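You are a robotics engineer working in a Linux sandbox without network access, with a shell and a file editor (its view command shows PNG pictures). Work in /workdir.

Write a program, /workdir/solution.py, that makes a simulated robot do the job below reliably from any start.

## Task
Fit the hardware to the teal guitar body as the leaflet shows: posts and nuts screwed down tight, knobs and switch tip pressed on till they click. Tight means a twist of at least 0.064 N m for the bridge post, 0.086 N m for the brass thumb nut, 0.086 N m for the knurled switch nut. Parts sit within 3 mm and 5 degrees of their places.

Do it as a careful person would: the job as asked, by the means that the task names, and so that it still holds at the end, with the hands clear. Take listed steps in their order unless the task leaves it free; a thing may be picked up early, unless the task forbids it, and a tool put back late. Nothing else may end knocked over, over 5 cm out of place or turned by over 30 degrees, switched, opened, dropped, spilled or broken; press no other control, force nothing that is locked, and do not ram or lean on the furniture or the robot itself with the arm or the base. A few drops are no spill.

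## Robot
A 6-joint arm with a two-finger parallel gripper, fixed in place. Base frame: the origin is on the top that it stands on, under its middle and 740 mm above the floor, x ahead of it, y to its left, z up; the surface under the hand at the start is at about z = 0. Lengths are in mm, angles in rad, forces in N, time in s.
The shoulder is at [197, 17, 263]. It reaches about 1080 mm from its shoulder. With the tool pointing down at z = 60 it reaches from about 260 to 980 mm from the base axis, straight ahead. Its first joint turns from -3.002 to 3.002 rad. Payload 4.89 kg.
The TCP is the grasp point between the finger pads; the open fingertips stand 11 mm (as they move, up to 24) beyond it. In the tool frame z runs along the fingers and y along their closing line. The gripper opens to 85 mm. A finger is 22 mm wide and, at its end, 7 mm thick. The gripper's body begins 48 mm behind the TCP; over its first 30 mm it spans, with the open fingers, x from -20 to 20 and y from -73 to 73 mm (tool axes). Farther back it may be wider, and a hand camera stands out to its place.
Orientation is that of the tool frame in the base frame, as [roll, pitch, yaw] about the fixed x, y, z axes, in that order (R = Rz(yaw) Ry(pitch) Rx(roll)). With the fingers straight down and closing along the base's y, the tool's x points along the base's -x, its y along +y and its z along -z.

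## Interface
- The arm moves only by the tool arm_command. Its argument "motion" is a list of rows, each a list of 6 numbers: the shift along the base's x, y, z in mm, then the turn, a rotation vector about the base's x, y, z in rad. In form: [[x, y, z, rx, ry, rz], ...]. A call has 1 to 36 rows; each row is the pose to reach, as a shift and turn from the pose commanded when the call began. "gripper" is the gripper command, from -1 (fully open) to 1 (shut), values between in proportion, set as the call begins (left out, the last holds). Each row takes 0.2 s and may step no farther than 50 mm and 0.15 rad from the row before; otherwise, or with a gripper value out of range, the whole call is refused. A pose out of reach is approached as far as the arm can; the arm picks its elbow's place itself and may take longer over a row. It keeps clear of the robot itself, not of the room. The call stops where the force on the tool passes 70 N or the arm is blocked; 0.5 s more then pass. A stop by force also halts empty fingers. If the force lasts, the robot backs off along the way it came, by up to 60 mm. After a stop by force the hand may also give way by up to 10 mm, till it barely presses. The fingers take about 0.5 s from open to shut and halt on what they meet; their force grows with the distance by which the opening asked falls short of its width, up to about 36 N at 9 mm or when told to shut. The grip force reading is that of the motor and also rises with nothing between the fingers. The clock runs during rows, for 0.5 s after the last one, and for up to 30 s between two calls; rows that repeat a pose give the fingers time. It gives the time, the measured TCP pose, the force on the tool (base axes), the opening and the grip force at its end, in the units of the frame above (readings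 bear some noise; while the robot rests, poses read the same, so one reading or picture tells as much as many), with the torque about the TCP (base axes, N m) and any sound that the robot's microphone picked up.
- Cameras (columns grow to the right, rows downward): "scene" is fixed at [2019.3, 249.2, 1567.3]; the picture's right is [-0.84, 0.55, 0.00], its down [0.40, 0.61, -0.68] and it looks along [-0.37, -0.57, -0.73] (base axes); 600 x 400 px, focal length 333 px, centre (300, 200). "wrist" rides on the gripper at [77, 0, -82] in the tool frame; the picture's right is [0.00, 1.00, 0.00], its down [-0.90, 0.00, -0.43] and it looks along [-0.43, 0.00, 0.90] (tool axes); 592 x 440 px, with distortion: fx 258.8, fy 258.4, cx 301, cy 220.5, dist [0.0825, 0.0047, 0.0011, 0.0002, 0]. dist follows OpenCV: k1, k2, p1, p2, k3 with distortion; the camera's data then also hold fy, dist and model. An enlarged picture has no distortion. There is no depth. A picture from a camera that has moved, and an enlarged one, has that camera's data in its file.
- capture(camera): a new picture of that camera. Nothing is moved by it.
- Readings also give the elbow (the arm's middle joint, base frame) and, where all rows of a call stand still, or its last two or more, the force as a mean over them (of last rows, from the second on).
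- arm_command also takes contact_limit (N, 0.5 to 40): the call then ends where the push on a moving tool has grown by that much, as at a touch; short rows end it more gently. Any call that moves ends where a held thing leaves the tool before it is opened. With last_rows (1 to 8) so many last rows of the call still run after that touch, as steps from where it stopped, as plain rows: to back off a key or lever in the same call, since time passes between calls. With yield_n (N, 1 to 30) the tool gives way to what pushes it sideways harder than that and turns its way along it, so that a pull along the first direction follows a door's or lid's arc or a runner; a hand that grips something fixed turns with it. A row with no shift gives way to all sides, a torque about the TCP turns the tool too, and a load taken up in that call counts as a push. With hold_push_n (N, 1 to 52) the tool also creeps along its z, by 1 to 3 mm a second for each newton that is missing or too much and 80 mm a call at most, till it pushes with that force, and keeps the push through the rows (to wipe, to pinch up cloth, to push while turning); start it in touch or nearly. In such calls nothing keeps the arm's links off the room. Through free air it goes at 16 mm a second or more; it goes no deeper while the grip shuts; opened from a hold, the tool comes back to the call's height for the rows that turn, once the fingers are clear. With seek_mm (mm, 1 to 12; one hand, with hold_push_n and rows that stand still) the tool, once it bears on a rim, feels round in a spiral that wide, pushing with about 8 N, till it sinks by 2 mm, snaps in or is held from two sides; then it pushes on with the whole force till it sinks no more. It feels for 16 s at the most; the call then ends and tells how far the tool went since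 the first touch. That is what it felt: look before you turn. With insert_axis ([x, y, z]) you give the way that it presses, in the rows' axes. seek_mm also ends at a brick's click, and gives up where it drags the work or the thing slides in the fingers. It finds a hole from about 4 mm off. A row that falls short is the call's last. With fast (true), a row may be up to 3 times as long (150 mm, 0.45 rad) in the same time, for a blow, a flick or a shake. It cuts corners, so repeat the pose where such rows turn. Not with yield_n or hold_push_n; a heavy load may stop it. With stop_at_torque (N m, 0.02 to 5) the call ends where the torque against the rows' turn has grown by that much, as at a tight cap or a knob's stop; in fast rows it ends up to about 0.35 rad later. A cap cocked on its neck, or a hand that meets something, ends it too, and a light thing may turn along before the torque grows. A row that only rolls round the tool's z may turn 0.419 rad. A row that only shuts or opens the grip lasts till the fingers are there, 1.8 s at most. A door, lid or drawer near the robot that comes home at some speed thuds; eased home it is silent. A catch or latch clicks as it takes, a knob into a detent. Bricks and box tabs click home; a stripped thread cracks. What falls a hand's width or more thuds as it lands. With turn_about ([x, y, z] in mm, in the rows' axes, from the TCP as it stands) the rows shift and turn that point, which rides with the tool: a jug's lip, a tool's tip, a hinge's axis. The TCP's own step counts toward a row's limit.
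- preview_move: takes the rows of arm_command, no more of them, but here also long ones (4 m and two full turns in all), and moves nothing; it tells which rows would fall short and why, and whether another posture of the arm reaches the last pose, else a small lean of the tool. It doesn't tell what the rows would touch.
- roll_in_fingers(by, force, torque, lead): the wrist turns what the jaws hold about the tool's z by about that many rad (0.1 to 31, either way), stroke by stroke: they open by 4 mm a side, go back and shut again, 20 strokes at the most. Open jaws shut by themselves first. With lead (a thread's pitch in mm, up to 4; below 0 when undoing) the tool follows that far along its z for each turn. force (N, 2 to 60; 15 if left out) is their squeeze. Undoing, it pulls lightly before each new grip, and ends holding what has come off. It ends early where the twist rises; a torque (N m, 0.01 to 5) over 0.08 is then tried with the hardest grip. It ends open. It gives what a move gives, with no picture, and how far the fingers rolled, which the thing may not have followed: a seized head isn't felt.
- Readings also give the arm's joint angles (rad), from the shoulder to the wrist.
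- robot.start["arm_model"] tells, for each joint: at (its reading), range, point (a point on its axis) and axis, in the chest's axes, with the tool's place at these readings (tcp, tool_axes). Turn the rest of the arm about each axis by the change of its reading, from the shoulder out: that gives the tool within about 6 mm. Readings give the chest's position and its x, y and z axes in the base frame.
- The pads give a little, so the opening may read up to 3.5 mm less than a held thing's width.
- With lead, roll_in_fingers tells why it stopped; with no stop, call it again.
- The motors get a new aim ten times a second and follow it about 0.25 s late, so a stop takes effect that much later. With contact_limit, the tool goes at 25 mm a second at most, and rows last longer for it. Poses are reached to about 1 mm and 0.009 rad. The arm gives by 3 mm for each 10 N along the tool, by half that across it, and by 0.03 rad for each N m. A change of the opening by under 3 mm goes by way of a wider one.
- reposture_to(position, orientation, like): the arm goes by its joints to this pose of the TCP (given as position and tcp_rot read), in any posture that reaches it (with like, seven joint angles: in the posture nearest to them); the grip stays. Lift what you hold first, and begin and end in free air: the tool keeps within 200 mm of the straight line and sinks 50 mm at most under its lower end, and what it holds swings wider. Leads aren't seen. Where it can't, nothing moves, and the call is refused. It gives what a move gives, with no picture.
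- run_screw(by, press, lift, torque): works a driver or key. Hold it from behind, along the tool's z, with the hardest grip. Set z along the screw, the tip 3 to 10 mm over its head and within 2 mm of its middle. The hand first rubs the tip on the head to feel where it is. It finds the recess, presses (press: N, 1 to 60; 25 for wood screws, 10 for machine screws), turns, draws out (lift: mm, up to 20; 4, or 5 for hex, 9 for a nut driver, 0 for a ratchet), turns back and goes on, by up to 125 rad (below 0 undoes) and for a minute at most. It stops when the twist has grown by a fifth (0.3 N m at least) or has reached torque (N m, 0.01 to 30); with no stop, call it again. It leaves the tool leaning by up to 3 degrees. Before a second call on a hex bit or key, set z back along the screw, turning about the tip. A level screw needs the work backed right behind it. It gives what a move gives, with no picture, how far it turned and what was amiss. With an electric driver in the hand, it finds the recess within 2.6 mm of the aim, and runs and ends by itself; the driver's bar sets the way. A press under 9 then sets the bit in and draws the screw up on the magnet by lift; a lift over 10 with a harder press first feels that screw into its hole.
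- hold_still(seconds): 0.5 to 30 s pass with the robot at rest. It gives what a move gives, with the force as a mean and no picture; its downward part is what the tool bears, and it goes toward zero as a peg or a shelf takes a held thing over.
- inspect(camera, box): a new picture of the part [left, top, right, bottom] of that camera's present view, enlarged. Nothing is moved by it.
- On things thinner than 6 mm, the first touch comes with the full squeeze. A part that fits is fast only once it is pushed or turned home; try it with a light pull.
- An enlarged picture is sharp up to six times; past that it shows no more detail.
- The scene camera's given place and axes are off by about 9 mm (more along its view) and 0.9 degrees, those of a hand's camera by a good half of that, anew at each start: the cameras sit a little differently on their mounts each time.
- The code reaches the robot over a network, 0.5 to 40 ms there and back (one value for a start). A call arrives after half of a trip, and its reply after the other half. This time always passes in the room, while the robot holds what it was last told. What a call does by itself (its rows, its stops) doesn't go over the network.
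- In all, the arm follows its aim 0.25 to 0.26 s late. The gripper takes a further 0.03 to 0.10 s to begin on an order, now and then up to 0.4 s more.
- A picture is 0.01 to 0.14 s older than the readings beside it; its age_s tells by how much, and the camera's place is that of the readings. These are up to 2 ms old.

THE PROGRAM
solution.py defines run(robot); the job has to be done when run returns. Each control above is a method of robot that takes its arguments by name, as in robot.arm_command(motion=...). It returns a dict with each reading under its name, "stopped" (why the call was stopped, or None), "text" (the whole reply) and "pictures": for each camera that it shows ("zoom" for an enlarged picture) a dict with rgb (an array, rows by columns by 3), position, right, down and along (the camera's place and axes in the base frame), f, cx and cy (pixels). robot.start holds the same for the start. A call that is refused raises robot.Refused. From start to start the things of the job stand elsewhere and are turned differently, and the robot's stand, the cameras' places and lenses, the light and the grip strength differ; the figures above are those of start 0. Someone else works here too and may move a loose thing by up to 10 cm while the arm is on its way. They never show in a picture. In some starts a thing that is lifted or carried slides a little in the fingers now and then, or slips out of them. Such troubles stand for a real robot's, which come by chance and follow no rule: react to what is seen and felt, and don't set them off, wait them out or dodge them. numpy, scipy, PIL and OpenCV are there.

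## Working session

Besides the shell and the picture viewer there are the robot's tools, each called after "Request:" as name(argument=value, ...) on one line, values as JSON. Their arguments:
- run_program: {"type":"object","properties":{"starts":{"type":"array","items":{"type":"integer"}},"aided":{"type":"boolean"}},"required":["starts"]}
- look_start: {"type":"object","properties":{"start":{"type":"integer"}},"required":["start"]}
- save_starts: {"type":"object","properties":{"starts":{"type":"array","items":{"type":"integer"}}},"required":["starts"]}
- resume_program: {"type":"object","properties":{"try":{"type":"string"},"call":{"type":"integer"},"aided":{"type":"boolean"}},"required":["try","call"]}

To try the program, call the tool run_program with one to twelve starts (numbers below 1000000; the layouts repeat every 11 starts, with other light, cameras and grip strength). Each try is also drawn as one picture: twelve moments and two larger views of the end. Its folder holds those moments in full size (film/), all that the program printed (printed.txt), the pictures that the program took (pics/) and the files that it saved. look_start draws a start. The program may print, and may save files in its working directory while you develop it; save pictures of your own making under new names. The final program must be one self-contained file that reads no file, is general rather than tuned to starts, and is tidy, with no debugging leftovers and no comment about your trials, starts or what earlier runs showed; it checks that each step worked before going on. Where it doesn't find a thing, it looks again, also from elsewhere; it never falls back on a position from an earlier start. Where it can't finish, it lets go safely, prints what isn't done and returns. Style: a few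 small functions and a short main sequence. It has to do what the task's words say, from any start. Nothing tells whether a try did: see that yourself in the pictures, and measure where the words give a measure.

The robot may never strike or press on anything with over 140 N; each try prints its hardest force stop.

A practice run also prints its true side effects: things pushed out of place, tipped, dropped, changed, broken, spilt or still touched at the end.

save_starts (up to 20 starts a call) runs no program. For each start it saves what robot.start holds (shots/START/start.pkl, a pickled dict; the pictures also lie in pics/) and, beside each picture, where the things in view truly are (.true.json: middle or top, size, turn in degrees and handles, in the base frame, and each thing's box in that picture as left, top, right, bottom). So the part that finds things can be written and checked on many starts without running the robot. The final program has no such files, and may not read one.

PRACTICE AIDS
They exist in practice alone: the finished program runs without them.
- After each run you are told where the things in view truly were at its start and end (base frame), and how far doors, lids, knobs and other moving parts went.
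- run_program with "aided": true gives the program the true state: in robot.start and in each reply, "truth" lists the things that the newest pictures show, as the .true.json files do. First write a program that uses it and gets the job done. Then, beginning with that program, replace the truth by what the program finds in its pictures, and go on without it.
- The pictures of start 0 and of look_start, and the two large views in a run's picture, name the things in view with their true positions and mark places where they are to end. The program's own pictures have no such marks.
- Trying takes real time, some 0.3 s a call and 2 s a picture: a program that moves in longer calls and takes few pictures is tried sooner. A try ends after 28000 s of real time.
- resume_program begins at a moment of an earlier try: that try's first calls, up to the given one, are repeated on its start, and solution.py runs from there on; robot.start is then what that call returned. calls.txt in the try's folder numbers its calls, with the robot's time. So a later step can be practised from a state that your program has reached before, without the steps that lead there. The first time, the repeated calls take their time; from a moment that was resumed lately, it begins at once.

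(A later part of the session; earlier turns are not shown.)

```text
...........................................................................................................................................................................................................................................................................................................................................................................................................................................................................................................................................................................................................................................................................................................................................................................................................................................................................................................................................................................................................................................................................................................................................................................................................................................................................................................................................................................................................................................................................................................................................................................................................................................................................................................................................................................................................................................................................................................................................................................................................................................................................................................................................................................................................................................................................................................................................................................................................................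........................................................................................................................................................................

start 142: the program ran to its end; ended at 630 s after 561 calls; force stops 0; side effects: none; picture: runs/026_start142/film.png
truly, at the start (base frame, mm): black pickup middle [446.0, -185.0, 11.0], turned 82.0 degrees; wide pickup ring middle [301.0, -181.0, 4.0], turned 96.0 degrees; slim white pickup middle [454.0, -67.0, 11.0], turned 104.0 degrees; slim pickup ring middle [293.0, -76.0, 4.0], turned 68.0 degrees; silver pickup middle [447.0, 8.0, 11.0], turned 76.0 degrees; wide pickup ring middle [309.0, 9.0, 4.0], turned 90.0 degrees; saddle bridge middle [408.0, -665.0, 6.0], turned 89.0 degrees; teal guitar body middle [312.0, -429.0, 35.0], turned 90.0 degrees
truly, at the end (base frame, mm): black pickup middle [446.0, -184.0, 11.0], turned 82.0 degrees; wide pickup ring middle [301.0, -181.0, 4.0], turned 96.0 degrees; slim white pickup middle [382.0, -201.0, 11.0], turned -103.0 degrees; slim pickup ring middle [293.0, -76.0, 4.0], turned 68.0 degrees; silver pickup middle [447.0, 8.0, 11.0], turned 76.0 degrees; wide pickup ring middle [309.0, 9.0, 4.0], turned 90.0 degrees; saddle bridge middle [310.0, -480.0, 59.0], turned 89.0 degrees; tailpiece middle [390.0, -740.0, 6.0], turned 88.0 degrees; switch disc middle [230.0, -132.0, 1.0], turned 110.0 degrees; bridge post middle [347.0, -480.0, 52.0], turned 78.0 degrees; control knob middle [247.0, -667.0, 8.0], turned 86.0 degrees; control knob middle [316.0, -705.0, 8.0], turned 103.0 degrees; control knob middle [370.0, -383.0, 50.0], turned -66.0 degrees; switch tip middle [244.0, -524.0, 47.0], turned 126.0 degrees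; teal guitar body middle [312.0, -429.0, 35.0], turned 90.0 degrees; post holder middle [250.0, -801.0, 11.0], turned 84.0 degrees
............................................................................................................................................................................................................................................................................................................................................................................................................................................................................................................................................................................................................................................................................................................................................................................................................................................................................................................................................................................................................................................................................................................................................................................................................................................................................................................................................................................................................................................................................................................................................................................................................................................................................................................................................................................................................................................................................................................................................................................................................................................................................................................................................................................................................................................................................................................................................................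.......................................................................................................................................................................................................................................
```

```bash
cd /workdir && ls && wc -l src/*.py && ls runs | tail -15
```

```text
bd.sh
build.py
cal0.pkl
cal0.py
cal1.pkl
cal1.py
cl.py
cl2.py
d8.py
det.pkl
det.py
det2.py
det3.py
devlib.py
drop.py
dv.sh
e1.py
e2.py
e3.py
e30.py
e31.py
e40.py
fb.py
hook.py
ih.py
ik.py
lf.py
lg.py
m2.py
m3.py
m4.py
m5.py
meas.py
mkset.py
mont.py
ms.py
ms2.py
ms3.py
o1.txt
o2.txt
ortho.py
ov.py
ov2.py
pairs.pkl
ped.py
pics
plotlay.py
pp.sh
pr.sh
rad.py
runs
sec.py
set021.pkl
shots
show.py
slips.py
solution.py
src
src_v020
src_v021
start0
sv.py
sv021.pkl
sv2.py
t1.py
t2.py
tb.py
tr.py
truth.pkl
v
vt.py
vw.py
  282 src/a_shapes.py
  195 src/b_vision.py
  217 src/c_arm.py
   74 src/d_body.py
  158 src/e_bench.py
  116 src/f_pick.py
  210 src/g_place.py
 1252 total
025_start123
025_start125
025_start128
025_start130
026_start132
026_start133
026_start134
026_start135
026_start136
026_start137
026_start138
026_start139
026_start140
026_start141
026_start142
```

```bash
cd /workdir && cat src/a_shapes.py src/b_vision.py
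```

```text
"""Fit the hardware to the teal guitar body, in the order of the leaflet.

Every thing is known by its edges. The hand camera is calibrated on the body, the loose parts are
looked for around it, and each part is measured before it is gripped, in the fingers and on its seat.
Lengths are in mm, angles in rad, poses are 4 x 4 matrices. The hand's frame has its origin at the TCP,
z up along the fingers, y along their closing line and the camera on its -x side.
"""
from collections import Counter
from contextlib import suppress
from dataclasses import dataclass
from itertools import product
from operator import attrgetter

import cv2
import numpy as np
from numpy.linalg import inv, norm
from scipy.ndimage import maximum_filter1d
from scipy.optimize import least_squares
from scipy.spatial.transform import Rotation

X, Y, Z, ROLL, PITCH, YAW = range(6)
FLAT = (X, Y, YAW)


class Trouble(Exception):
    """A step did not work."""


# ---------------------------------------------------------------- geometry

def frame(at=(0, 0, 0), yaw=0.0, tilt=0.0, roll=0.0):
    pose = np.eye(4)
    pose[:3, :3] = Rotation.from_euler("ZYX", [yaw, tilt, roll]).as_matrix()
    pose[:3, 3] = at
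    return pose


def nudge(change):
    """The pose of a shift and a rotation vector."""
    pose = frame(change[:3])
    pose[:3, :3] = Rotation.from_rotvec(change[3:]).as_matrix()
    return pose


def change_of(pose):
    return np.r_[pose[:3, 3], Rotation.from_matrix(pose[:3, :3]).as_rotvec()]


def carry(pose, points):
    return np.asarray(points) @ pose[:3, :3].T + pose[:3, 3]


def raised(pose, by):
    return frame((0, 0, by)) @ pose


def shifted(pose, change):
    """A pose after a shift and turn along level axes that have its place and heading."""
    level = frame(pose[:3, 3], yaw_of(pose))
    return level @ nudge(change) @ inv(level) @ pose


def yaw_of(pose):
    return np.arctan2(-pose[0, 1], pose[1, 1])


def tilt_of(pose):
    return np.arctan2(-pose[2, 0], pose[2, 2])


def wrap(angle, period=2 * np.pi):
    return (angle + period / 2) % period - period / 2


# ---------------------------------------------------------------- the things

# An edge point is a row: place, outward normal, and when it shows. A RIM always shows, a FOOT
# where its wall faces the camera, and SKIN where the line of sight grazes it.
RIM, FOOT, SKIN = range(3)


def trace(corners, z, shows=RIM):
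    """Edge points spread evenly along a closed level polygon that runs anticlockwise."""
    corners = np.vstack([corners, corners[:1]])
    run = np.r_[0, np.cumsum(norm(np.diff(corners, axis=0), axis=1))]
    count = int(np.clip(run[-1], 24, 300))
    steps = (np.arange(count) + 0.5) * run[-1] / count
    xy = np.c_[np.interp(steps, run, corners[:, 0]), np.interp(steps, run, corners[:, 1])]
    ahead = np.roll(xy, -1, axis=0) - np.roll(xy, 1, axis=0)
    normal = ahead[:, ::-1] * (1, -1) / norm(ahead, axis=1, keepdims=True)
    return np.c_[xy, np.full(count, z), normal, np.zeros(count), np.full(count, shows)]


def slab(half_x, half_y, corner, z, at=(0, 0), shows=RIM):
    turn = (np.arange(96) + 0.5) * np.pi / 48
    way = np.c_[np.cos(turn), np.sin(turn)]
    return trace(way * corner + np.sign(way) * (half_x - corner, half_y - corner) + at, z, shows)


def circle(radius, z, at=(0, 0), shows=RIM):
    return slab(radius, radius, radius, z, at, shows)


def wall(radius, bottom, top):
    """The skin of an upright cylinder."""
    turn, z = (a.ravel() for a in np.meshgrid(np.radians(np.arange(0, 360, 4)), np.arange(bottom + 0.5, top)))
    way = np.c_[np.cos(turn), np.sin(turn)]
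    return np.c_[radius * way, z, way, np.zeros(len(z)), np.full(len(z), SKIN)]


def dome(radius, z):
    """The skin of a half ball that stands at height z."""
    rise, turn = (np.arange(1200) + 0.5) / 1200, np.arange(1200) * np.pi * (3 - np.sqrt(5))
    ball = np.c_[np.sqrt(1 - rise ** 2)[:, None] * np.c_[np.cos(turn), np.sin(turn)], rise]
    return np.c_[ball * radius + (0, 0, z), ball, np.full(1200, SKIN)]


def poles(rows):
    return [circle(2.35, 22, (x, y)) for x in range(-25, 26, 10) for y in rows]


@dataclass(eq=False)
class Kind:
    """A kind of thing. Its frame stands in the middle of its underside, x along its length."""
    name: str
    size: tuple             # length, width, height
    face: float             # height of the face by which it is recognised
    edges: np.ndarray
    paint: np.ndarray       # points that have its hue
    hue: str = "plain"
    grip: float = 0.0       # height of the fingertips when they hold it
    rest: float = 0.0       # height at which it waits on its holder
    drums: tuple = ()       # the cylinders that it is made of, the widest first: radius, bottom, top
    topples: tuple = ()     # the angles from upright at which it can come to lie

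    def __post_init__(self):
        self.round = self.size[0] == self.size[1]
        self.free = (X, Y) if self.round else FLAT
        self.turns = np.radians(np.arange(0, 360, 15 if self.round else 180))     # some that leave it the same
        bold = np.vstack([loop for loop in self.edges if self.round or len(loop) > 24])
        bold = bold[(bold[:, 6] == RIM) & (abs(bold[:, 2] - self.face) < 2.5)]
        self.sketch = bold if len(bold) else circle(self.size[0] / 2, self.face)
        self.edges, self.paint = np.vstack(self.edges), self.paint[:, :3]
        self.outline = np.vstack([self.edges[self.edges[:, 6] != FOOT]] + [wall(*drum) for drum in self.drums]
                                 + [circle(radius - 0.2, z) for radius, *ends in self.drums for z in ends])
        length, width, height = self.size
        rim = slab(length / 2, width / 2, width / 2 if self.round else 1, 0)[::2, :3]
        self.hull = np.vstack([rim, rim + (0, 0, height)])


POST = Kind("bridge post", (18, 18, 30), 18, [circle(8.4, 18), circle(1.1, 30), circle(8.9, 12.3, shows=FOOT)],
            circle(5.5, 18), grip=13.7, rest=4, drums=((9, 12, 18), (4, 0, 12), (2, 18, 30)), topples=(1.17, 1.57, 2.1))
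THUMB_NUT = Kind("brass thumb nut", (16, 16, 10), 10, [circle(7.3, 10), circle(3.75, 10), circle(7.9, 0.5, shows=FOOT)],
                 circle(5.5, 10), "brass", grip=4, rest=16, drums=((8, 0, 10),), topples=(1.57,))
TAILPIECE = Kind("tailpiece", (101, 19, 12), 11.5,
                 [slab(49.8, 8.8, 8.8, 11.2), circle(3.43, 12, (-41, 0)), circle(3.43, 12, (41, 0))],
                 slab(30, 4, 1, 12), grip=2.5)
BRIDGE = Kind("saddle bridge", (88, 13, 12.5), 9.3,
              [slab(43.3, 6.3, 6.3, 9.2), circle(2.42, 9.4, (-37, 0)), circle(2.42, 9.4, (37, 0))],
              slab(41, 5, 5, 9.3), grip=2)
JACK_CUP = Kind("jack cup", (29, 29, 25.4), 25, [circle(3.25, 24.2), circle(9, 24.2), circle(9.95, 25.4),
                                                 circle(13.45, 25.4), circle(14.4, 24.4, shows=FOOT)],
                circle(6, 24), grip=15.5, drums=((14.5, 20, 25.4), (10.7, 0, 20)), topples=(1.38,))
DISC = Kind("switch disc", (33, 33, 2), 2, [circle(16.4, 2), circle(6.45, 2)], circle(11, 2), grip=-6, rest=20)
SWITCH_NUT = Kind("switch nut", (20, 20, 8), 8, [circle(9.3, 8), circle(6.75, 8), circle(9.9, 0.4, shows=FOOT)],
                  circle(8, 8), grip=3.2, rest=12, drums=((10, 0, 8),), topples=(1.57,))
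TIP = Kind("switch tip", (9, 9, 17), 12.5, [dome(4.5, 12.5), wall(4.5, 0, 12.5), circle(4.3, 0.3, shows=FOOT)],
           circle(2, 14), "orange", grip=4, rest=12, drums=((4.5, 0, 12.5),), topples=(1.57,))
KNOB = Kind("control knob", (24, 24, 16), 16, [circle(7.85, 16.1), circle(11.75, 0.4, shows=FOOT)],
            circle(9.3, 14), grip=4, drums=((12, 0, 16),), topples=(1.57, 3.14))
SILVER_PICKUP = Kind("silver pickup", (70, 38, 22), 21.5, [slab(34.4, 18.4, 2.5, 21)] + poles((-9.4, 9.4)),
                     slab(30, 14.5, 1, 21.5), grip=11.5)
BLACK_PICKUP = Kind("black pickup", (70, 38, 22), 21.5, [slab(34.7, 18.8, 2.9, 20.1)] + poles((-9.4, 9.4)),
                    slab(30, 14.5, 1, 21.5), grip=11.5)
SLIM_PICKUP = Kind("slim white pickup", (70, 18, 22), 21.5, [slab(34.65, 8.7, 7.9, 21.5)] + poles((0,)),
                   slab(28, 5, 1, 21.5), grip=11.5)
WIDE_RING = Kind("wide pickup ring", (88, 46, 7), 7, [slab(43.6, 22.9, 2.9, 7), slab(35.6, 19.6, 3.1, 7)]
                 + [circle(1.3, 7, at) for at in product((-40, 40), (-17, 17))], slab(38, 21.2, 1, 7), grip=1.5)
SLIM_RING = Kind("slim pickup ring", (88, 26, 7), 7, [slab(43.6, 12.95, 2.9, 7), slab(35.6, 9.65, 6.1, 7)]
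                 + [circle(1.3, 7, (x, 0)) for x in (-40, 40)], slab(38, 11.2, 1, 7), grip=1.5)
POST_HOLDER = Kind("post holder", (176, 48, 16), 16, [slab(87.5, 23.5, 4, 15.7)], slab(80, 18, 2, 16), "wood")
SWITCH_HOLDER = Kind("switch parts holder", (140, 48, 12), 12, [slab(69.5, 23.5, 4, 11.7)], slab(64, 20, 2, 12), "wood")
HOLDER_OF = {POST: POST_HOLDER, THUMB_NUT: POST_HOLDER, DISC: SWITCH_HOLDER, SWITCH_NUT: SWITCH_HOLDER, TIP: SWITCH_HOLDER}

# The body's frame stands on the table under the middle of the two bushings, x toward the neck.
TOP = 42.0
BUSHINGS = [(0, 37), (0, -37)]
STUDS = [(-46, 41), (-46, -41)]
POTS = [(-86, -104), (-34, -118), (18, -106), (65, -82)]
JACK, SWITCH = (-114, -52), (186, 80)
CAVITIES = [(50, 0), (105, 0), (160, 0)]
OUTLINE = np.array([
    (-130, -118), (-114, -134), (-104, -140), (-82, -151), (-57, -156), (-22, -156), (2, -152), (32, -140),
    (80, -113), (106, -104), (120, -104), (136, -106), (186, -124), (199, -125), (212, -122), (224, -113),
    (230, -101), (231, -93), (225, -62), (228, -52), (231, -46), (241, -36), (254, -29), (254, 35), (253, 54),
    (248, 74), (243, 87), (234, 100), (218, 113), (197, 120), (176, 120), (124, 105), (102, 104), (80, 109),
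    (16, 140), (-24, 151), (-55, 151), (-74, 148), (-94, 140), (-109, 130), (-116, 124), (-126, 110), (-130, 98),
    (-132, 78), (-126, 46), (-124, 23), (-132, 2), (-151, -35), (-154, -47), (-154, -73), (-144, -99)], np.float32)
MARKS = {
    **{at: np.vstack([circle(6.4, 44, at), circle(4.26, 44, at)]) for at in BUSHINGS},
    **{at: np.vstack([circle(6.38, 45.9, at), circle(2, 64, at)]) for at in STUDS},
    **{at: np.vstack([circle(7.3, 42.55, at), circle(2, 56.2, at)]) for at in POTS},
    JACK: circle(11.2, TOP, JACK),
    SWITCH: np.vstack([circle(5, 52, SWITCH), circle(1.1, 68.7, SWITCH), circle(6, 51, SWITCH, FOOT)]),
    CAVITIES[0]: slab(19.55, 35.55, 3.2, TOP, CAVITIES[0]),
    CAVITIES[1]: slab(9.55, 35.55, 6.2, TOP, CAVITIES[1]),
    CAVITIES[2]: slab(19.55, 35.55, 3.2, TOP, CAVITIES[2]),
}
BODY = Kind("guitar body", (410, 309, TOP), TOP, [trace(OUTLINE, TOP)] + [MARKS[at][::2] for at in CAVITIES + [JACK]],
            trace(0.85 * OUTLINE, TOP), "teal")
LEAFLET = Kind("leaflet", (420, 297, 2), 0, [slab(210, 148.5, 1, 0)], slab(205, 143.5, 1, 0))
LEAN = nudge(np.array([0, 0, 0, 1.1, 0, 0])) @ frame((0, 148.5, 0))    # the leaflet, from the middle of its lower edge


@dataclass(eq=False)
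class Thing:
    kind: Kind
    pose: np.ndarray
    merit: float = 0.0

    @property
    def middle(self):
        return carry(self.pose, (0, 0, self.kind.size[2] / 2))

    @property
    def top(self):
        return carry(self.pose, self.kind.hull)[:, 2].max()

    @property
    def bottom(self):
        return carry(self.pose, self.kind.hull if self.upright else self.kind.outline[:, :3])[:, 2].min()

    @property
    def upright(self):
        return self.pose[2, 2] > 0.8

    @property
    def aimless(self):
        return self.kind.round and abs(self.pose[2, 2]) > 0.9

    def moved(self, middle):
        return Thing(self.kind, frame(middle - self.middle) @ self.pose)

    def turned(self, yaw):
        about = frame(self.middle)
        return Thing(self.kind, about @ frame(yaw=yaw) @ inv(about) @ self.pose)

    def beside(self, points):
        """How far each of the points is from its sides."""
        local, (length, width, _) = carry(inv(self.pose), points)[:, :2], self.kind.size
        if self.kind is BODY:
            return np.array([max(-cv2.pointPolygonTest(OUTLINE, tuple(point), True), 0) for point in local])
        if self.kind.round:
            return np.maximum(norm(local, axis=1) - width / 2, 0)
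        return norm(np.maximum(abs(local) - (length / 2, width / 2), 0), axis=1)

    def gaps(self, points):
        """How far each of the points is from it."""
        return np.hypot(self.beside(points), np.maximum(carry(inv(self.pose), points)[:, 2] - self.kind.size[2], 0))

    def overlaps(self, other):
        return any(a.beside(carry(b.pose, b.kind.paint)).min() == 0 for a, b in ((self, other), (other, self)))

    def shows_in(self, shot):
        return shot.covers(shot.pixels(carry(self.pose, self.kind.paint))).all()


merit = attrgetter("merit")


def lying(kind, point, pitch=0.0):
    """A thing that lies on a point of a level floor, toppled by the pitch."""
    thing = Thing(kind, frame(point, 0, -pitch) @ frame((0, 0, -kind.size[2] / 2)))
    return Thing(kind, raised(thing.pose, point[2] - thing.bottom))


def peg(at, width, top):
    return Thing(Kind("peg", (width, width, top), top, [circle(width / 2, top)], circle(width / 2, top)), frame((*at, 0)))


PEGS = [*(peg(at, 13, 44) for at in BUSHINGS), *(peg(at, 5, 64) for at in STUDS), *(peg(at, 5, 56.2) for at in POTS),
        peg(SWITCH, 12, 52), peg(SWITCH, 3, 68.7)]
# ---------------------------------------------------------------- seeing

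class Shot:
    """A picture without distortion, and the pose of the camera that took it."""

    def __init__(self, picture, pose):
        self.rgb = cv2.GaussianBlur(picture["rgb"].astype(np.float32), (0, 0), 0.7)
        self.f, self.centre = picture["f"], np.array([picture["cx"], picture["cy"]])
        self.pose = pose
        self.clear = np.pad(np.ones(np.array(self.rgb.shape[:2]) - 8, np.uint8), 4)
        some = self.rgb[::4, ::4].reshape(-1, 3)
        pale = some[(np.ptp(some, axis=1) < 0.25 * some.max(axis=1)) & (some.max(axis=1) > 40)]
        self.grey = np.median(pale, axis=0) if len(pale) > 100 else np.full(3, 128.0)

    def pixels(self, points):
        seen = (points - self.pose[:3, 3]) @ self.pose[:3, :3]
        return seen[..., :2] / np.maximum(seen[..., 2:], 1.0) * self.f + self.centre

    def behind(self, points, z):
        """The points at a height that the camera sees in line with the given ones."""
        rays = points - self.pose[:3, 3]
        return points + rays * (z - points[..., 2:]) / rays[..., 2:]

    def hide(self, points):
        """Leave out what lies behind a convex thing."""
        cv2.fillConvexPoly(self.clear, cv2.convexHull(self.pixels(points).clip(-9999, 9999).astype(np.int32)), 0)

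    def covers(self, pixels):
        column, row = np.moveaxis(np.clip(pixels, 0, np.array(self.clear.shape[::-1]) - 1).astype(int), -1, 0)
        return self.clear[row, column] > 0

    def sample(self, pixels):
        return cv2.remap(self.rgb, pixels.astype(np.float32), None, cv2.INTER_CUBIC, borderMode=cv2.BORDER_REPLICATE)


def unhidden(thing, shot):
    """The edges by which a thing is known. Of a toppled one, those that it does not hide itself."""
    kind = thing.kind
    if thing.upright:
        return kind.edges
    sight = carry(inv(thing.pose), shot.pose[:3, 3]) - (0, 0, kind.size[2] / 2)
    sight /= norm(sight)
    edges = kind.outline[(kind.outline[:, 6] != SKIN) | (abs(kind.outline[:, 3:6] @ sight) < 0.2)]
    probes = edges[:, None, :3] + np.outer((0.7, 1.5, 3, 6, 12), sight)
    out, z = norm(probes[..., :2], axis=2), probes[..., 2]
    return edges[~np.any([(out < radius - 0.5) & (z > bottom) & (z < top - 0.2) for radius, bottom, top in kind.drums], axis=(0, 2))]


def showing(edges, pose, shot):
    """The edge points that the camera can see, and the direction of the edge at each."""
    sight = carry(inv(pose), shot.pose[:3, 3]) - edges[:, :3]
    sight /= norm(sight, axis=1, keepdims=True)
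    facing, shows = (sight * edges[:, 3:6]).sum(axis=1), edges[:, 6]
    along = np.cross(edges[:, 3:6], np.where(shows[:, None] == SKIN, sight, (0, 0, 1)))
    grazed = abs(facing) < np.where(edges[:, 5] == 0, np.radians(2) * norm(sight[:, :2], axis=1), 0.03)
    keep = (shows == RIM) | (shows == FOOT) & (facing > 0.05) | (shows == SKIN) & grazed
    return edges[keep, :3], along[keep]


def edge_gaps(shot, points, along, window):
    """For each point: its normal in the picture, and how far along it, in pixels, the nearest strong edge
    lies (NaN for none). Also the pixels to a mm."""
    at = shot.pixels(points)
    normal = (shot.pixels(points + 0.01 * along) - at)[:, ::-1] * (1, -1)
    normal /= norm(normal, axis=1, keepdims=True) + 1e-12
    scale = shot.f / np.median((points - shot.pose[:3, 3]) @ shot.pose[:3, 2])
    reach = max(window * scale, 1.5)
    steps = np.arange(-np.ceil(reach) - 1, np.ceil(reach) + 1.1, 0.5)
    sideways = normal[:, None, ::-1] * (1, -1)
    line = at[:, None] + steps[:, None] * normal[:, None]
    profile = sum(shot.sample(line + k * sideways) for k in (-1, 0, 1)) / 3
    slope, steps = norm(profile[:, 2:] - profile[:, :-2], axis=2), steps[1:-1]
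    before, peak, after = slope[:, :-2], slope[:, 1:-1], slope[:, 2:]
    weight = peak * (peak >= before) * (peak > after) * np.exp(-0.5 * (steps[1:-1] / reach) ** 2)
    top = np.arange(len(at)), weight.argmax(axis=1)
    bend = np.minimum(before[top] - 2 * peak[top] + after[top], -1e-6)
    gap = steps[1:-1][top[1]] + 0.25 * (before[top] - after[top]) / bend
    return normal, np.where((weight[top] > 2.5) & shot.covers(at), gap, np.nan), scale


def misfit(shot, edges, pose, axes, reach):
    """How far the edges of the picture lie from those of the pose, in pixels, how that changes along each
    of the level axes, and what gap is too large to trust."""
    points, along = showing(edges, pose, shot)
    normal, gap, scale = edge_gaps(shot, carry(pose, points), along @ pose[:3, :3].T, reach)
    good = np.isfinite(gap)
    here, *there = (shot.pixels(carry(shifted(pose, 0.01 * axis), points[good])) for axis in (np.zeros(6), *axes))
    slopes = ((there - here) * normal[good]).sum(axis=2).T / 0.01
    return gap[good], slopes, np.full(good.sum(), max(0.3 * reach * scale, 0.5))


def fit_views(views, pose, free, window, trust):
    """Move the pose along its free axes till, in each view (a picture and the edges to expect in it), the edges
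    lie on those of the picture, which may be up to `window` mm off. Where the pictures leave it open, the pose
    stays within about `trust` mm of the guess. Returns the pose and the share of the edges that is borne out."""
    axes, moved = np.diag([1, 1, 1, 0.03, 0.03, 0.03])[list(free)], np.zeros(len(free))
    for reach in [*np.geomspace(window, 0.3, 6), 0.3, 0.3]:
        gap, slopes, doubt = map(np.concatenate, zip(*(misfit(*view, pose, axes, reach) for view in views)))
        if len(gap) < 8:
            return pose, 0.0
        step, hold = np.zeros(len(free)), (2 / trust) ** 2
        for _ in range(6):
            weight = 1 / (1 + ((gap - slopes @ step) / doubt) ** 2)
            step = np.linalg.solve(slopes.T * weight @ slopes + hold * np.eye(len(free)),
                                   slopes.T @ (weight * gap) - hold * moved)
        pose, moved = shifted(pose, step @ axes), moved + step
    return pose, min(support(*view, pose) for view in views)


def fit(shot, edges, pose, free=FLAT, window=1.5, trust=3.0):
    return fit_views([(shot, edges)], pose, free, window, trust)


def best(fits):
    return max(fits, key=lambda found: found[1])


def support(shot, edges, pose):
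    """The share of the edges in view that the picture bears out. Ends count as much as sides."""
    points, along = showing(edges, pose, shot)
    points, is_end = carry(pose, points), abs(along[:, 1]) > abs(along[:, 0])
    _, gap, scale = edge_gaps(shot, points, along @ pose[:3, :3].T, 0.8)
    inside, met = shot.covers(shot.pixels(points)), abs(gap) < max(0.25 * scale, 0.8)
    return np.mean([met[group].sum() / max(inside[group].sum(), min(0.4 * group.sum(), 50), 1) for group in (is_end, ~is_end)])


def grain(image):
    """The direction of the edges in an image, with the angle doubled and the strength capped."""
    across, down = cv2.Sobel(image, -1, 1, 0, scale=1 / 8), cv2.Sobel(image, -1, 0, 1, scale=1 / 8)
    xx, yy, xy = ((a * b).sum(axis=2) for a, b in ((across, across), (down, down), (across, down)))
    return cv2.GaussianBlur(np.dstack([xx - yy, 2 * xy]) / (xx + yy + 30)[..., None], (0, 0), 0.8)


def shadow(thing, shot, height):
    """The bold edges of a thing as the camera sees them on a level: their places and directions."""
    points, along = showing(thing.kind.sketch if thing.upright else unhidden(thing, shot), thing.pose, shot)
    here, ahead = shot.behind(carry(thing.pose, np.array([points, points + 0.1 * along])), height)[..., :2]
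    return here, np.arctan2(*(ahead - here).T[::-1])


def search(shot, guesses, reach, step, count=1):
    """The best rough places of a thing that lies like one of the guesses, but up to `reach` mm off."""
    middle = carry(guesses[0].pose, (0, 0, guesses[0].kind.face)) if guesses[0].upright else guesses[0].middle
    shadows = [shadow(guess, shot, middle[2]) for guess in guesses]
    radius = int(max(abs(places - middle[:2]).max() for places, _ in shadows) / step) + 2
    line = np.arange(-int(reach / step) - radius, int(reach / step) + radius + 1) * step
    pixels = shot.pixels(middle + np.dstack([*np.meshgrid(line, line), np.zeros((len(line), len(line)))]))
    picture = grain(shot.sample(pixels)) * shot.covers(pixels)[..., None].astype(np.float32)
    scores = []
    for places, angles in shadows:
        column, row = np.round((places - middle[:2]) / step).astype(int).T + radius
        stencil = np.zeros((2 * radius + 1, 2 * radius + 1, 2), np.float32)
        np.add.at(stencil, (row, column), -np.c_[np.cos(2 * angles), np.sin(2 * angles)] / len(angles))
        scores.append(cv2.matchTemplate(picture, stencil, cv2.TM_CCORR))
    score, which = np.max(scores, axis=0), np.argmax(scores, axis=0)
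    found = []
    for _ in range(count):
        row, column = np.unravel_index(score.argmax(), score.shape)
        guess, shift = guesses[which[row, column]], frame((line[column + radius], line[row + radius], 0))
        found.append(Thing(guess.kind, shift @ guess.pose, float(score[row, column])))
        cv2.circle(score, (int(column), int(row)), int(0.6 * guess.kind.size[1] / step), -1, -1)
    return found


def locate(shot, guess, reach, turn=10):
    """A thing as it shows in a close picture, up to `reach` mm and `turn` degrees from the guess.
    Its merit is over 1 where it is truly there."""
    kind, free = guess.kind, (X, Y) if guess.aimless else FLAT
    yaws = [0] if guess.aimless else np.radians(np.arange(-turn, turn + 1, 5 if kind.round else 2))
    rough = search(shot, [guess.turned(yaw) for yaw in yaws], reach, 0.3 if kind.round else 0.7)[0]
    pose, share = best(fit(shot, unhidden(rough, shot), rough.pose, free, window) for window in (0.7, 1.5))
    return Thing(kind, pose, rough.merit + share)


def colours(shot, pose, points):
    """The colours at points of a thing, as shares of the picture's grey."""
    return shot.sample(shot.pixels(carry(pose, points))[None])[0].clip(1) / shot.grey


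def hues(rgb):
    red, green, blue = rgb.T
    return np.select([red < 0.75 * green, red > 1.7 * green, green > 1.75 * blue, red > 1.5 * blue],
                     ["teal", "orange", "brass", "wood"], "plain")


def painted(shot, kind, pose):
    """The share of a thing at this pose that has the kind's hue. A black pickup's poles outshine its face."""
    paint = colours(shot, pose, kind.paint)
    if kind in (SILVER_PICKUP, BLACK_PICKUP):
        shine = colours(shot, pose, [pole[:, :3].mean(axis=0) for pole in poles((-9.4, 9.4))])
        if (np.median(shine) > 1.15 * np.median(paint)) != (kind is BLACK_PICKUP):
            return 0.0
    return np.mean(hues(paint) == kind.hue)
```

```bash
cd /workdir && cat src/c_arm.py src/d_body.py
```

```text
# ---------------------------------------------------------------- moving

TOOL = np.diag([-1.0, 1.0, -1.0, 1.0])      # the tool's axes in the hand's frame
CRUISE = 150.0                              # a height of the TCP at which the hand clears everything


def finger_reach(width):
    """How far the fingertips stand beyond the TCP at an opening."""
    return np.sqrt(57.15 ** 2 - (width / 2 - 6) ** 2) - 32.85


def finger_hulls(width):
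    """Points on the outside of each finger and of each finger's links, at an opening."""
    finger = [(0, 0), (3.5, 0), (7, 0), (7, 8), (13, 9), (13, 20), (13, 33), (0, 38)]
    links = [(0, 38), (13, 33), (36, 40), (45, 65), (0, 65)]
    return [np.array([(x, side * (width / 2 + out), z - finger_reach(width))
                      for x in np.linspace(-half, half, 5) for out, z in profile])
            for side in (-1, 1) for profile, half in ((finger, 11), (links, 19))]


def hand_hull(width):
    """Points on the outside of the fingers, the palm and the camera."""
    palm = [circle(38, z)[::16, :3] for z in (78, 100, 130)]
    return np.vstack(finger_hulls(width) + palm + [list(product((-95, -60), (-30, 0, 30), (66, 100)))])


class Arm:
    """The robot in terms of hand poses.

    Its joints move in notches of most of a mm. So `aim`, the pose that it is told to hold, is averaged over
    the readings after short moves, while `pose` is where the hand is."""

    def __init__(self, robot):
        self.robot, self.leaflet, self.rear = robot, None, np.zeros(3)
        self.load, self.clicked = 0.0, False    # the width of what it holds, and whether that has clicked home
        self.note(robot.start)
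        self.lens = robot.start["pictures"]["wrist"]
        camera = frame(self.lens["position"])
        camera[:3, :3] = Rotation.from_matrix(np.c_[self.lens["right"], self.lens["down"], self.lens["along"]]).as_matrix()
        self.mount = inv(self.pose) @ camera
        self.axis = np.array(robot.start["arm_model"]["point"][0][:2]) + robot.start["chest position"][:2]

    def note(self, reply):
        self.pose = frame(reply["position"])
        self.pose[:3, :3] = Rotation.from_euler("xyz", reply["tcp_rot"]).as_matrix() @ TOOL[:3, :3]
        self.aim, self.readings = self.pose, 1
        self.width, self.stopped, self.text = reply["grip_width"], reply.get("stopped"), reply["text"]
        self.push = reply.get("mean force", reply["ft_force"])[2]
        self.clicked = (self.clicked or "snap" in self.text) and "heard: pop" not in self.text
        self.reply = reply  # dev

    def command(self, poses, **options):
        short, readings = norm(poses[-1][:3, 3] - self.aim[:3, 3]) < 20, self.readings
        self.note(self.robot.arm_command(motion=self.rows(poses), **options))
        miss = change_of(inv(poses[-1]) @ self.pose)
        if short and not self.stopped and norm(miss[:3]) < 2.5:
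            self.readings = min(readings + 1, 4)
            self.aim = poses[-1] @ nudge(miss / self.readings)
        if self.width < self.load - 4:
            self.load = 0.0
            raise Trouble("it slipped out of the fingers")

    def rows(self, poses):
        """The poses as shifts and turns from the aim. A turn goes on past half a circle."""
        rows, last = [], np.zeros(3)
        for pose in poses:
            turn = Rotation.from_matrix(pose[:3, :3] @ self.aim[:3, :3].T).as_rotvec()
            if norm(turn - last) > np.pi:
                turn *= 1 - 2 * np.pi / norm(turn)
            rows.append(np.r_[pose[:3, 3] - self.aim[:3, 3], turn].tolist())
            last = turn
        return rows

    def bearing(self, point):
        return np.arctan2(point[1] - self.axis[1], point[0] - self.axis[0])

    def posture(self, pose):
        """The angle of the last joint at a pose, and points along the arm from the wrist to the shoulder."""
        centre, shoulder = carry(pose, (0, 0, 242)), np.r_[self.axis, 263]
        turn = self.bearing(centre) - np.arcsin(134 / max(norm(centre[:2] - self.axis), 134))
        out, side, up = frame(yaw=turn)[:3, :3].T
        back = np.cross(pose[:3, 2], side)
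        wrist = centre + 100 * back / norm(back)
        span = wrist - 134 * side - shoulder
        rise = np.arctan2(span[2], span @ out) + np.arccos(min((425 ** 2 - 392 ** 2 + span @ span) / (850 * norm(span)), 1))
        elbow = shoulder + 425 * (np.cos(rise) * out + np.sin(rise) * up)
        corners = np.array([centre, wrist, wrist - 140 * side, elbow, elbow + 138 * side, shoulder + 138 * side])
        return np.arctan2(-back @ pose[:3, 1], -back @ pose[:3, 0]), np.linspace(corners[:-1], corners[1:], 12).reshape(-1, 3)

    def clearance(self, pose):
        """How far the arm stays at a pose from what lies on the table, the wall to its rear and the leaflet."""
        links = self.posture(pose)[1]
        spare = [links[:, 2].min() - 130, 98 - (links @ self.rear).max()]
        if self.leaflet:
            hand = carry(pose, [(0, 0, 30), (0, 0, 90), (-60, 0, 90), (0, 0, 140), (0, 0, 190)])
            spare += [*(self.leaflet.gaps(hand) - (25, 50, 50, 50, 50)), self.leaflet.gaps(links).min() - 58]
        return min(spare)

    def polar(self, pose):
        """Bearing, radius, height, yaw from the bearing (as the last joint has to turn), tilt and roll."""
        bearing, last_joint = self.bearing(pose[:3, 3]), self.posture(pose)[0]
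        yaw, tilt, roll = Rotation.from_matrix(pose[:3, :3]).as_euler("ZYX")
        return np.array([bearing, norm(pose[:2, 3] - self.axis), pose[2, 3], wrap(yaw - bearing + last_joint) - last_joint,
                         tilt, roll])

    def path(self, poses, step=40.0):
        """Poses in short steps through the given ones, swinging round the robot's axis."""
        between, start = [], self.polar(self.aim)
        for pose in poses:
            change = self.polar(pose) - start
            way = np.hypot(change[0] * max(start[1], start[1] + change[1]), norm(change[1:3]))
            count = int(max(way / step, norm([change[0] + change[3], *change[4:]]) / 0.12)) + 1
            for share in np.arange(1, count) / count:
                bearing, radius, z, yaw, tilt, roll = start + share * change
                at = self.axis + radius * np.array([np.cos(bearing), np.sin(bearing)])
                between.append(frame((*at, z), bearing + yaw, tilt, roll))
            between.append(pose)
            start = start + change
        return between

    def outward(self, pose, by):
        return frame(by * frame(yaw=self.bearing(pose[:3, 3]))[:3, 0]) @ pose

    def reaches(self, poses):
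        steps = self.path(poses)
        if min(map(self.clearance, steps)) < min(0, self.clearance(self.aim)) - 2 or abs(self.posture(steps[-1])[0]) > 2.95:
            return False
        chosen = [steps[k] for k in np.unique(np.linspace(0, len(steps) - 1, 35).astype(int))[:-1]] + steps[-2:]
        try:
            return "short" not in self.robot.preview_move(motion=self.rows(chosen))["text"]
        except self.robot.Refused:
            return False

    def eased(self, pose):
        """A pose moved along its radius to where the arm is neither cramped nor stretched."""
        hand, wrist = norm(carry(pose, [(0, 0, 0), (0, 0, 242)])[:, :2] - self.axis, axis=1)
        return self.outward(pose, max(340 - min(hand, wrist), 0) - max(wrist - 780, 0))

    def travel(self, goal, then=None, lower=None):
        """Go to a pose over everything that lies between, but only if the arm could go on from there to the pose
        `then`. `lower` brings the way down. Returns whether it went."""
        height = max(CRUISE, min(self.aim[2, 3], goal[2, 3]))
        start, end = (raised(pose, max(height - pose[2, 3], 0)) for pose in (self.aim, goal))
        ways, easy = [[start, end]], [self.eased(start), self.eased(end)]
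        if not np.allclose(easy, ways[0]):
            ways += [[start, *easy, end], [*easy, end], easy]
        beyond = [] if then is None else [raised(self.outward(then, -3), by) for by in (0, 15)]
        for way in [lower(way) for way in ways[:2] if lower] + [way + [goal] for way in ways]:
            if self.reaches(way + beyond):
                self.move(*way)
                return True
        return False

    def move(self, *poses, step=40.0):
        """Go through free air and come to rest."""
        steps = self.path(poses, step)
        while steps:
            some, steps = steps[:22], steps[22:]
            self.command(some + some[-1:] * 3)
            if self.stopped or "out of reach" in self.text:
                raise Trouble(f"a move ended early ({self.stopped or 'out of reach'})")

    def settle(self, goal, stops):
        """Come down to a pose with so many stops on the last mm, which average out the notches."""
        for k in reversed(range(stops)):
            self.move(raised(goal, 1.7 * k))

    def sink(self, goal, force, step):
        """Go down to a pose in steps of this length, or till the push has grown by the force.
        Returns how far above the pose the hand has ended."""
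        steps = self.path([goal], max(step, norm(self.aim[:3, 3] - goal[:3, 3]) / 30))
        self.command(steps + [goal] * 2, contact_limit=force)
        return self.pose[2, 3] - goal[2, 3]

    def creep(self, goal, within):
        """Edge toward a nearby pose till the hand is that close to it."""
        for _ in range(4):
            if norm(self.pose[:3, 3] - goal[:3, 3]) > within and self.push < 3:
                self.move(goal)

    def feel(self, force):
        """Feel round for the way down, then push with the force."""
        self.command([self.aim] * 4, hold_push_n=force, seek_mm=3, insert_axis=[0, 0, -1])

    def lift(self, by, step=10.0):
        self.move(raised(self.aim, by), step=step)

    def grip(self, width):
        """Set the fingers to an opening. Any push is taken off first."""
        if width and self.push > 4:
            self.lift(0.25 * self.push)
        aim, readings, self.load = self.aim, self.readings, 0.0
        self.command([aim] * 4, gripper=1 - 2 * min(width, 85) / 85)
        self.aim, self.readings = aim, readings

    def shoot(self, point, span):
        """An enlarged picture, `span` mm wide, about a point."""
        camera, lens = self.pose @ self.mount, self.lens
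        seen = carry(inv(camera), point)
        ray = seen[:2] / seen[2]
        middle = np.array([lens["cx"], lens["cy"]]) + lens["f"] * ray * (1 + lens.get("dist", [0])[0] * ray @ ray)
        size = np.array(lens["rgb"].shape[1::-1], float)
        half = size / 2 * np.clip(span * lens["f"] / seen[2] / size[0], 1 / 6, 0.98)
        middle = np.clip(middle, half, size - half)
        box = np.r_[middle - half, middle + half].tolist()
        shot = Shot(self.robot.inspect(camera="wrist", box=box)["pictures"]["zoom"], camera)
        for points in finger_hulls(self.width):
            shot.hide(carry(self.pose, points))
        return shot

    def look(self, point, distance, span, turns=(0.0,), tilts=(0.2, 0.5, -0.1, 0.8, -0.35)):
        """A picture of a point from as nearly above as the arm allows; None where it is out of reach."""
        for turn, tilt in product(turns, tilts):
            pose = frame(point, self.bearing(point) + turn, tilt) @ frame(distance * np.array([-0.2, 0, 0.98]))
            if self.travel(pose @ frame(-self.mount[:3, 3])):
                return self.shoot(point, span)
        return None
# ---------------------------------------------------------------- the body and the camera's mount

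def find_body(arm):
    """The rough pose of the body, from high views all round the robot."""
    arm.lift(420 - arm.pose[2, 3], 40)
    near = sorted(np.radians([-50, 25]), key=lambda bearing: abs(bearing - arm.bearing(arm.pose[:3, 3])))
    for bearing in [*near, *np.radians([-15, -80, 65, 100])]:
        spot = np.r_[arm.axis + 500 * np.array([np.cos(bearing), np.sin(bearing)]), TOP]
        shot = arm.look(spot, 480, 2000)
        if shot is None:
            continue
        guesses = [Thing(BODY, frame((*spot[:2], 0), yaw)) for yaw in np.radians(np.arange(0, 360, 2))]
        for body in search(shot, guesses, 330, 4.0, 2):
            if body.merit > 0.42 and painted(shot, BODY, body.pose) > 0.7:
                return body.pose
    raise Trouble("the guitar body was not found")


def find_leaflet(arm, body):
    """The leaflet, which stands behind the body: the place at which its lower rim outshines what lies outside it."""
    shot = arm.look(carry(body, (40, 130, 0)), 500, 2000)
    if shot is None:
        raise Trouble("the leaflet's place is out of reach")
    rim = LEAFLET.edges[LEAFLET.edges[:, 1] < 0][::3]
    shifts = np.array(list(product(range(-200, 280, 6), range(100, 400, 5), [0])))
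    found = []
    for yaw in np.radians(np.arange(-44, 45, 2)):
        inside, outside = (shot.pixels(carry(body, carry(frame(yaw=yaw) @ LEAN, rim[:, :3] + by * rim[:, 3:6]) + shifts[:, None]))
                           for by in (-4, 5))
        contrast = ((shot.sample(inside) - shot.sample(outside)).min(axis=2) * shot.covers(inside)).mean(axis=1)
        found.append(Thing(LEAFLET, body @ frame(shifts[contrast.argmax()], yaw) @ LEAN, contrast.max() / shot.grey.mean()))
    return max(found, key=merit)


def sight_body(shot, guess, edges):
    """The pose at which the body shows in a picture, though the camera's place may be well off."""
    turns = np.radians(np.arange(-4, 4.1, 1))
    rough = [search(shot, [Thing(BODY, guess @ frame((0, 0, z), yaw)) for yaw in turns], 25, 1.2)[0] for z in range(-12, 13, 4)]
    pose, _ = fit(shot, BODY.edges, max(rough, key=merit).pose, range(6), 3.0, 10.0)
    return fit(shot, edges, pose, range(6), 2.0, 10.0)


def calibrate(arm, body):
    """Find where the camera truly sits on the hand, from views of the body's marks at several turns and
    tilts of the hand. Returns the body's pose."""
    edges, views = np.vstack(list(MARKS.values())), []
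    for turn, tilt in ((0, 0.2), (0, 0.8), (1.5, 0.7), (2.3, 0.0), (-1.5, 0.7), (-1.5, -0.15), (-2.9, 0.5), (0, -0.15)):
        shot = arm.look(carry(body, (15, -25, TOP)), 215, 270, (turn,), (tilt,))
        if shot is None:
            continue
        pose, share = sight_body(shot, body, edges)
        if share > 0.55:
            points = edges[shot.covers(shot.pixels(carry(pose, edges[:, :3]))), :3][::10]
            views.append((shot, arm.pose, points, shot.pixels(carry(pose, points))))
            body = frame(pose[:3, 3], yaw_of(pose)) if len(views) == 1 else body
    if len(views) < 5:
        raise Trouble("the body's marks were not seen from enough sides")

    def unpack(change):
        return arm.mount @ nudge(change[:6]), body @ frame(change[6:9], change[9])

    def misses(change):
        mount, pose = unpack(change)
        for shot, hand, _, _ in views:
            shot.pose = hand @ mount
        return np.concatenate([shot.pixels(carry(pose, points)) - seen for shot, _, points, seen in views]).ravel()

    result = least_squares(misses, np.zeros(10), loss="soft_l1", x_scale="jac")
    if np.median(abs(result.fun)) > 1.0:
        raise Trouble("the views of the body do not agree")
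    arm.mount, body = unpack(result.x)
    return body
```

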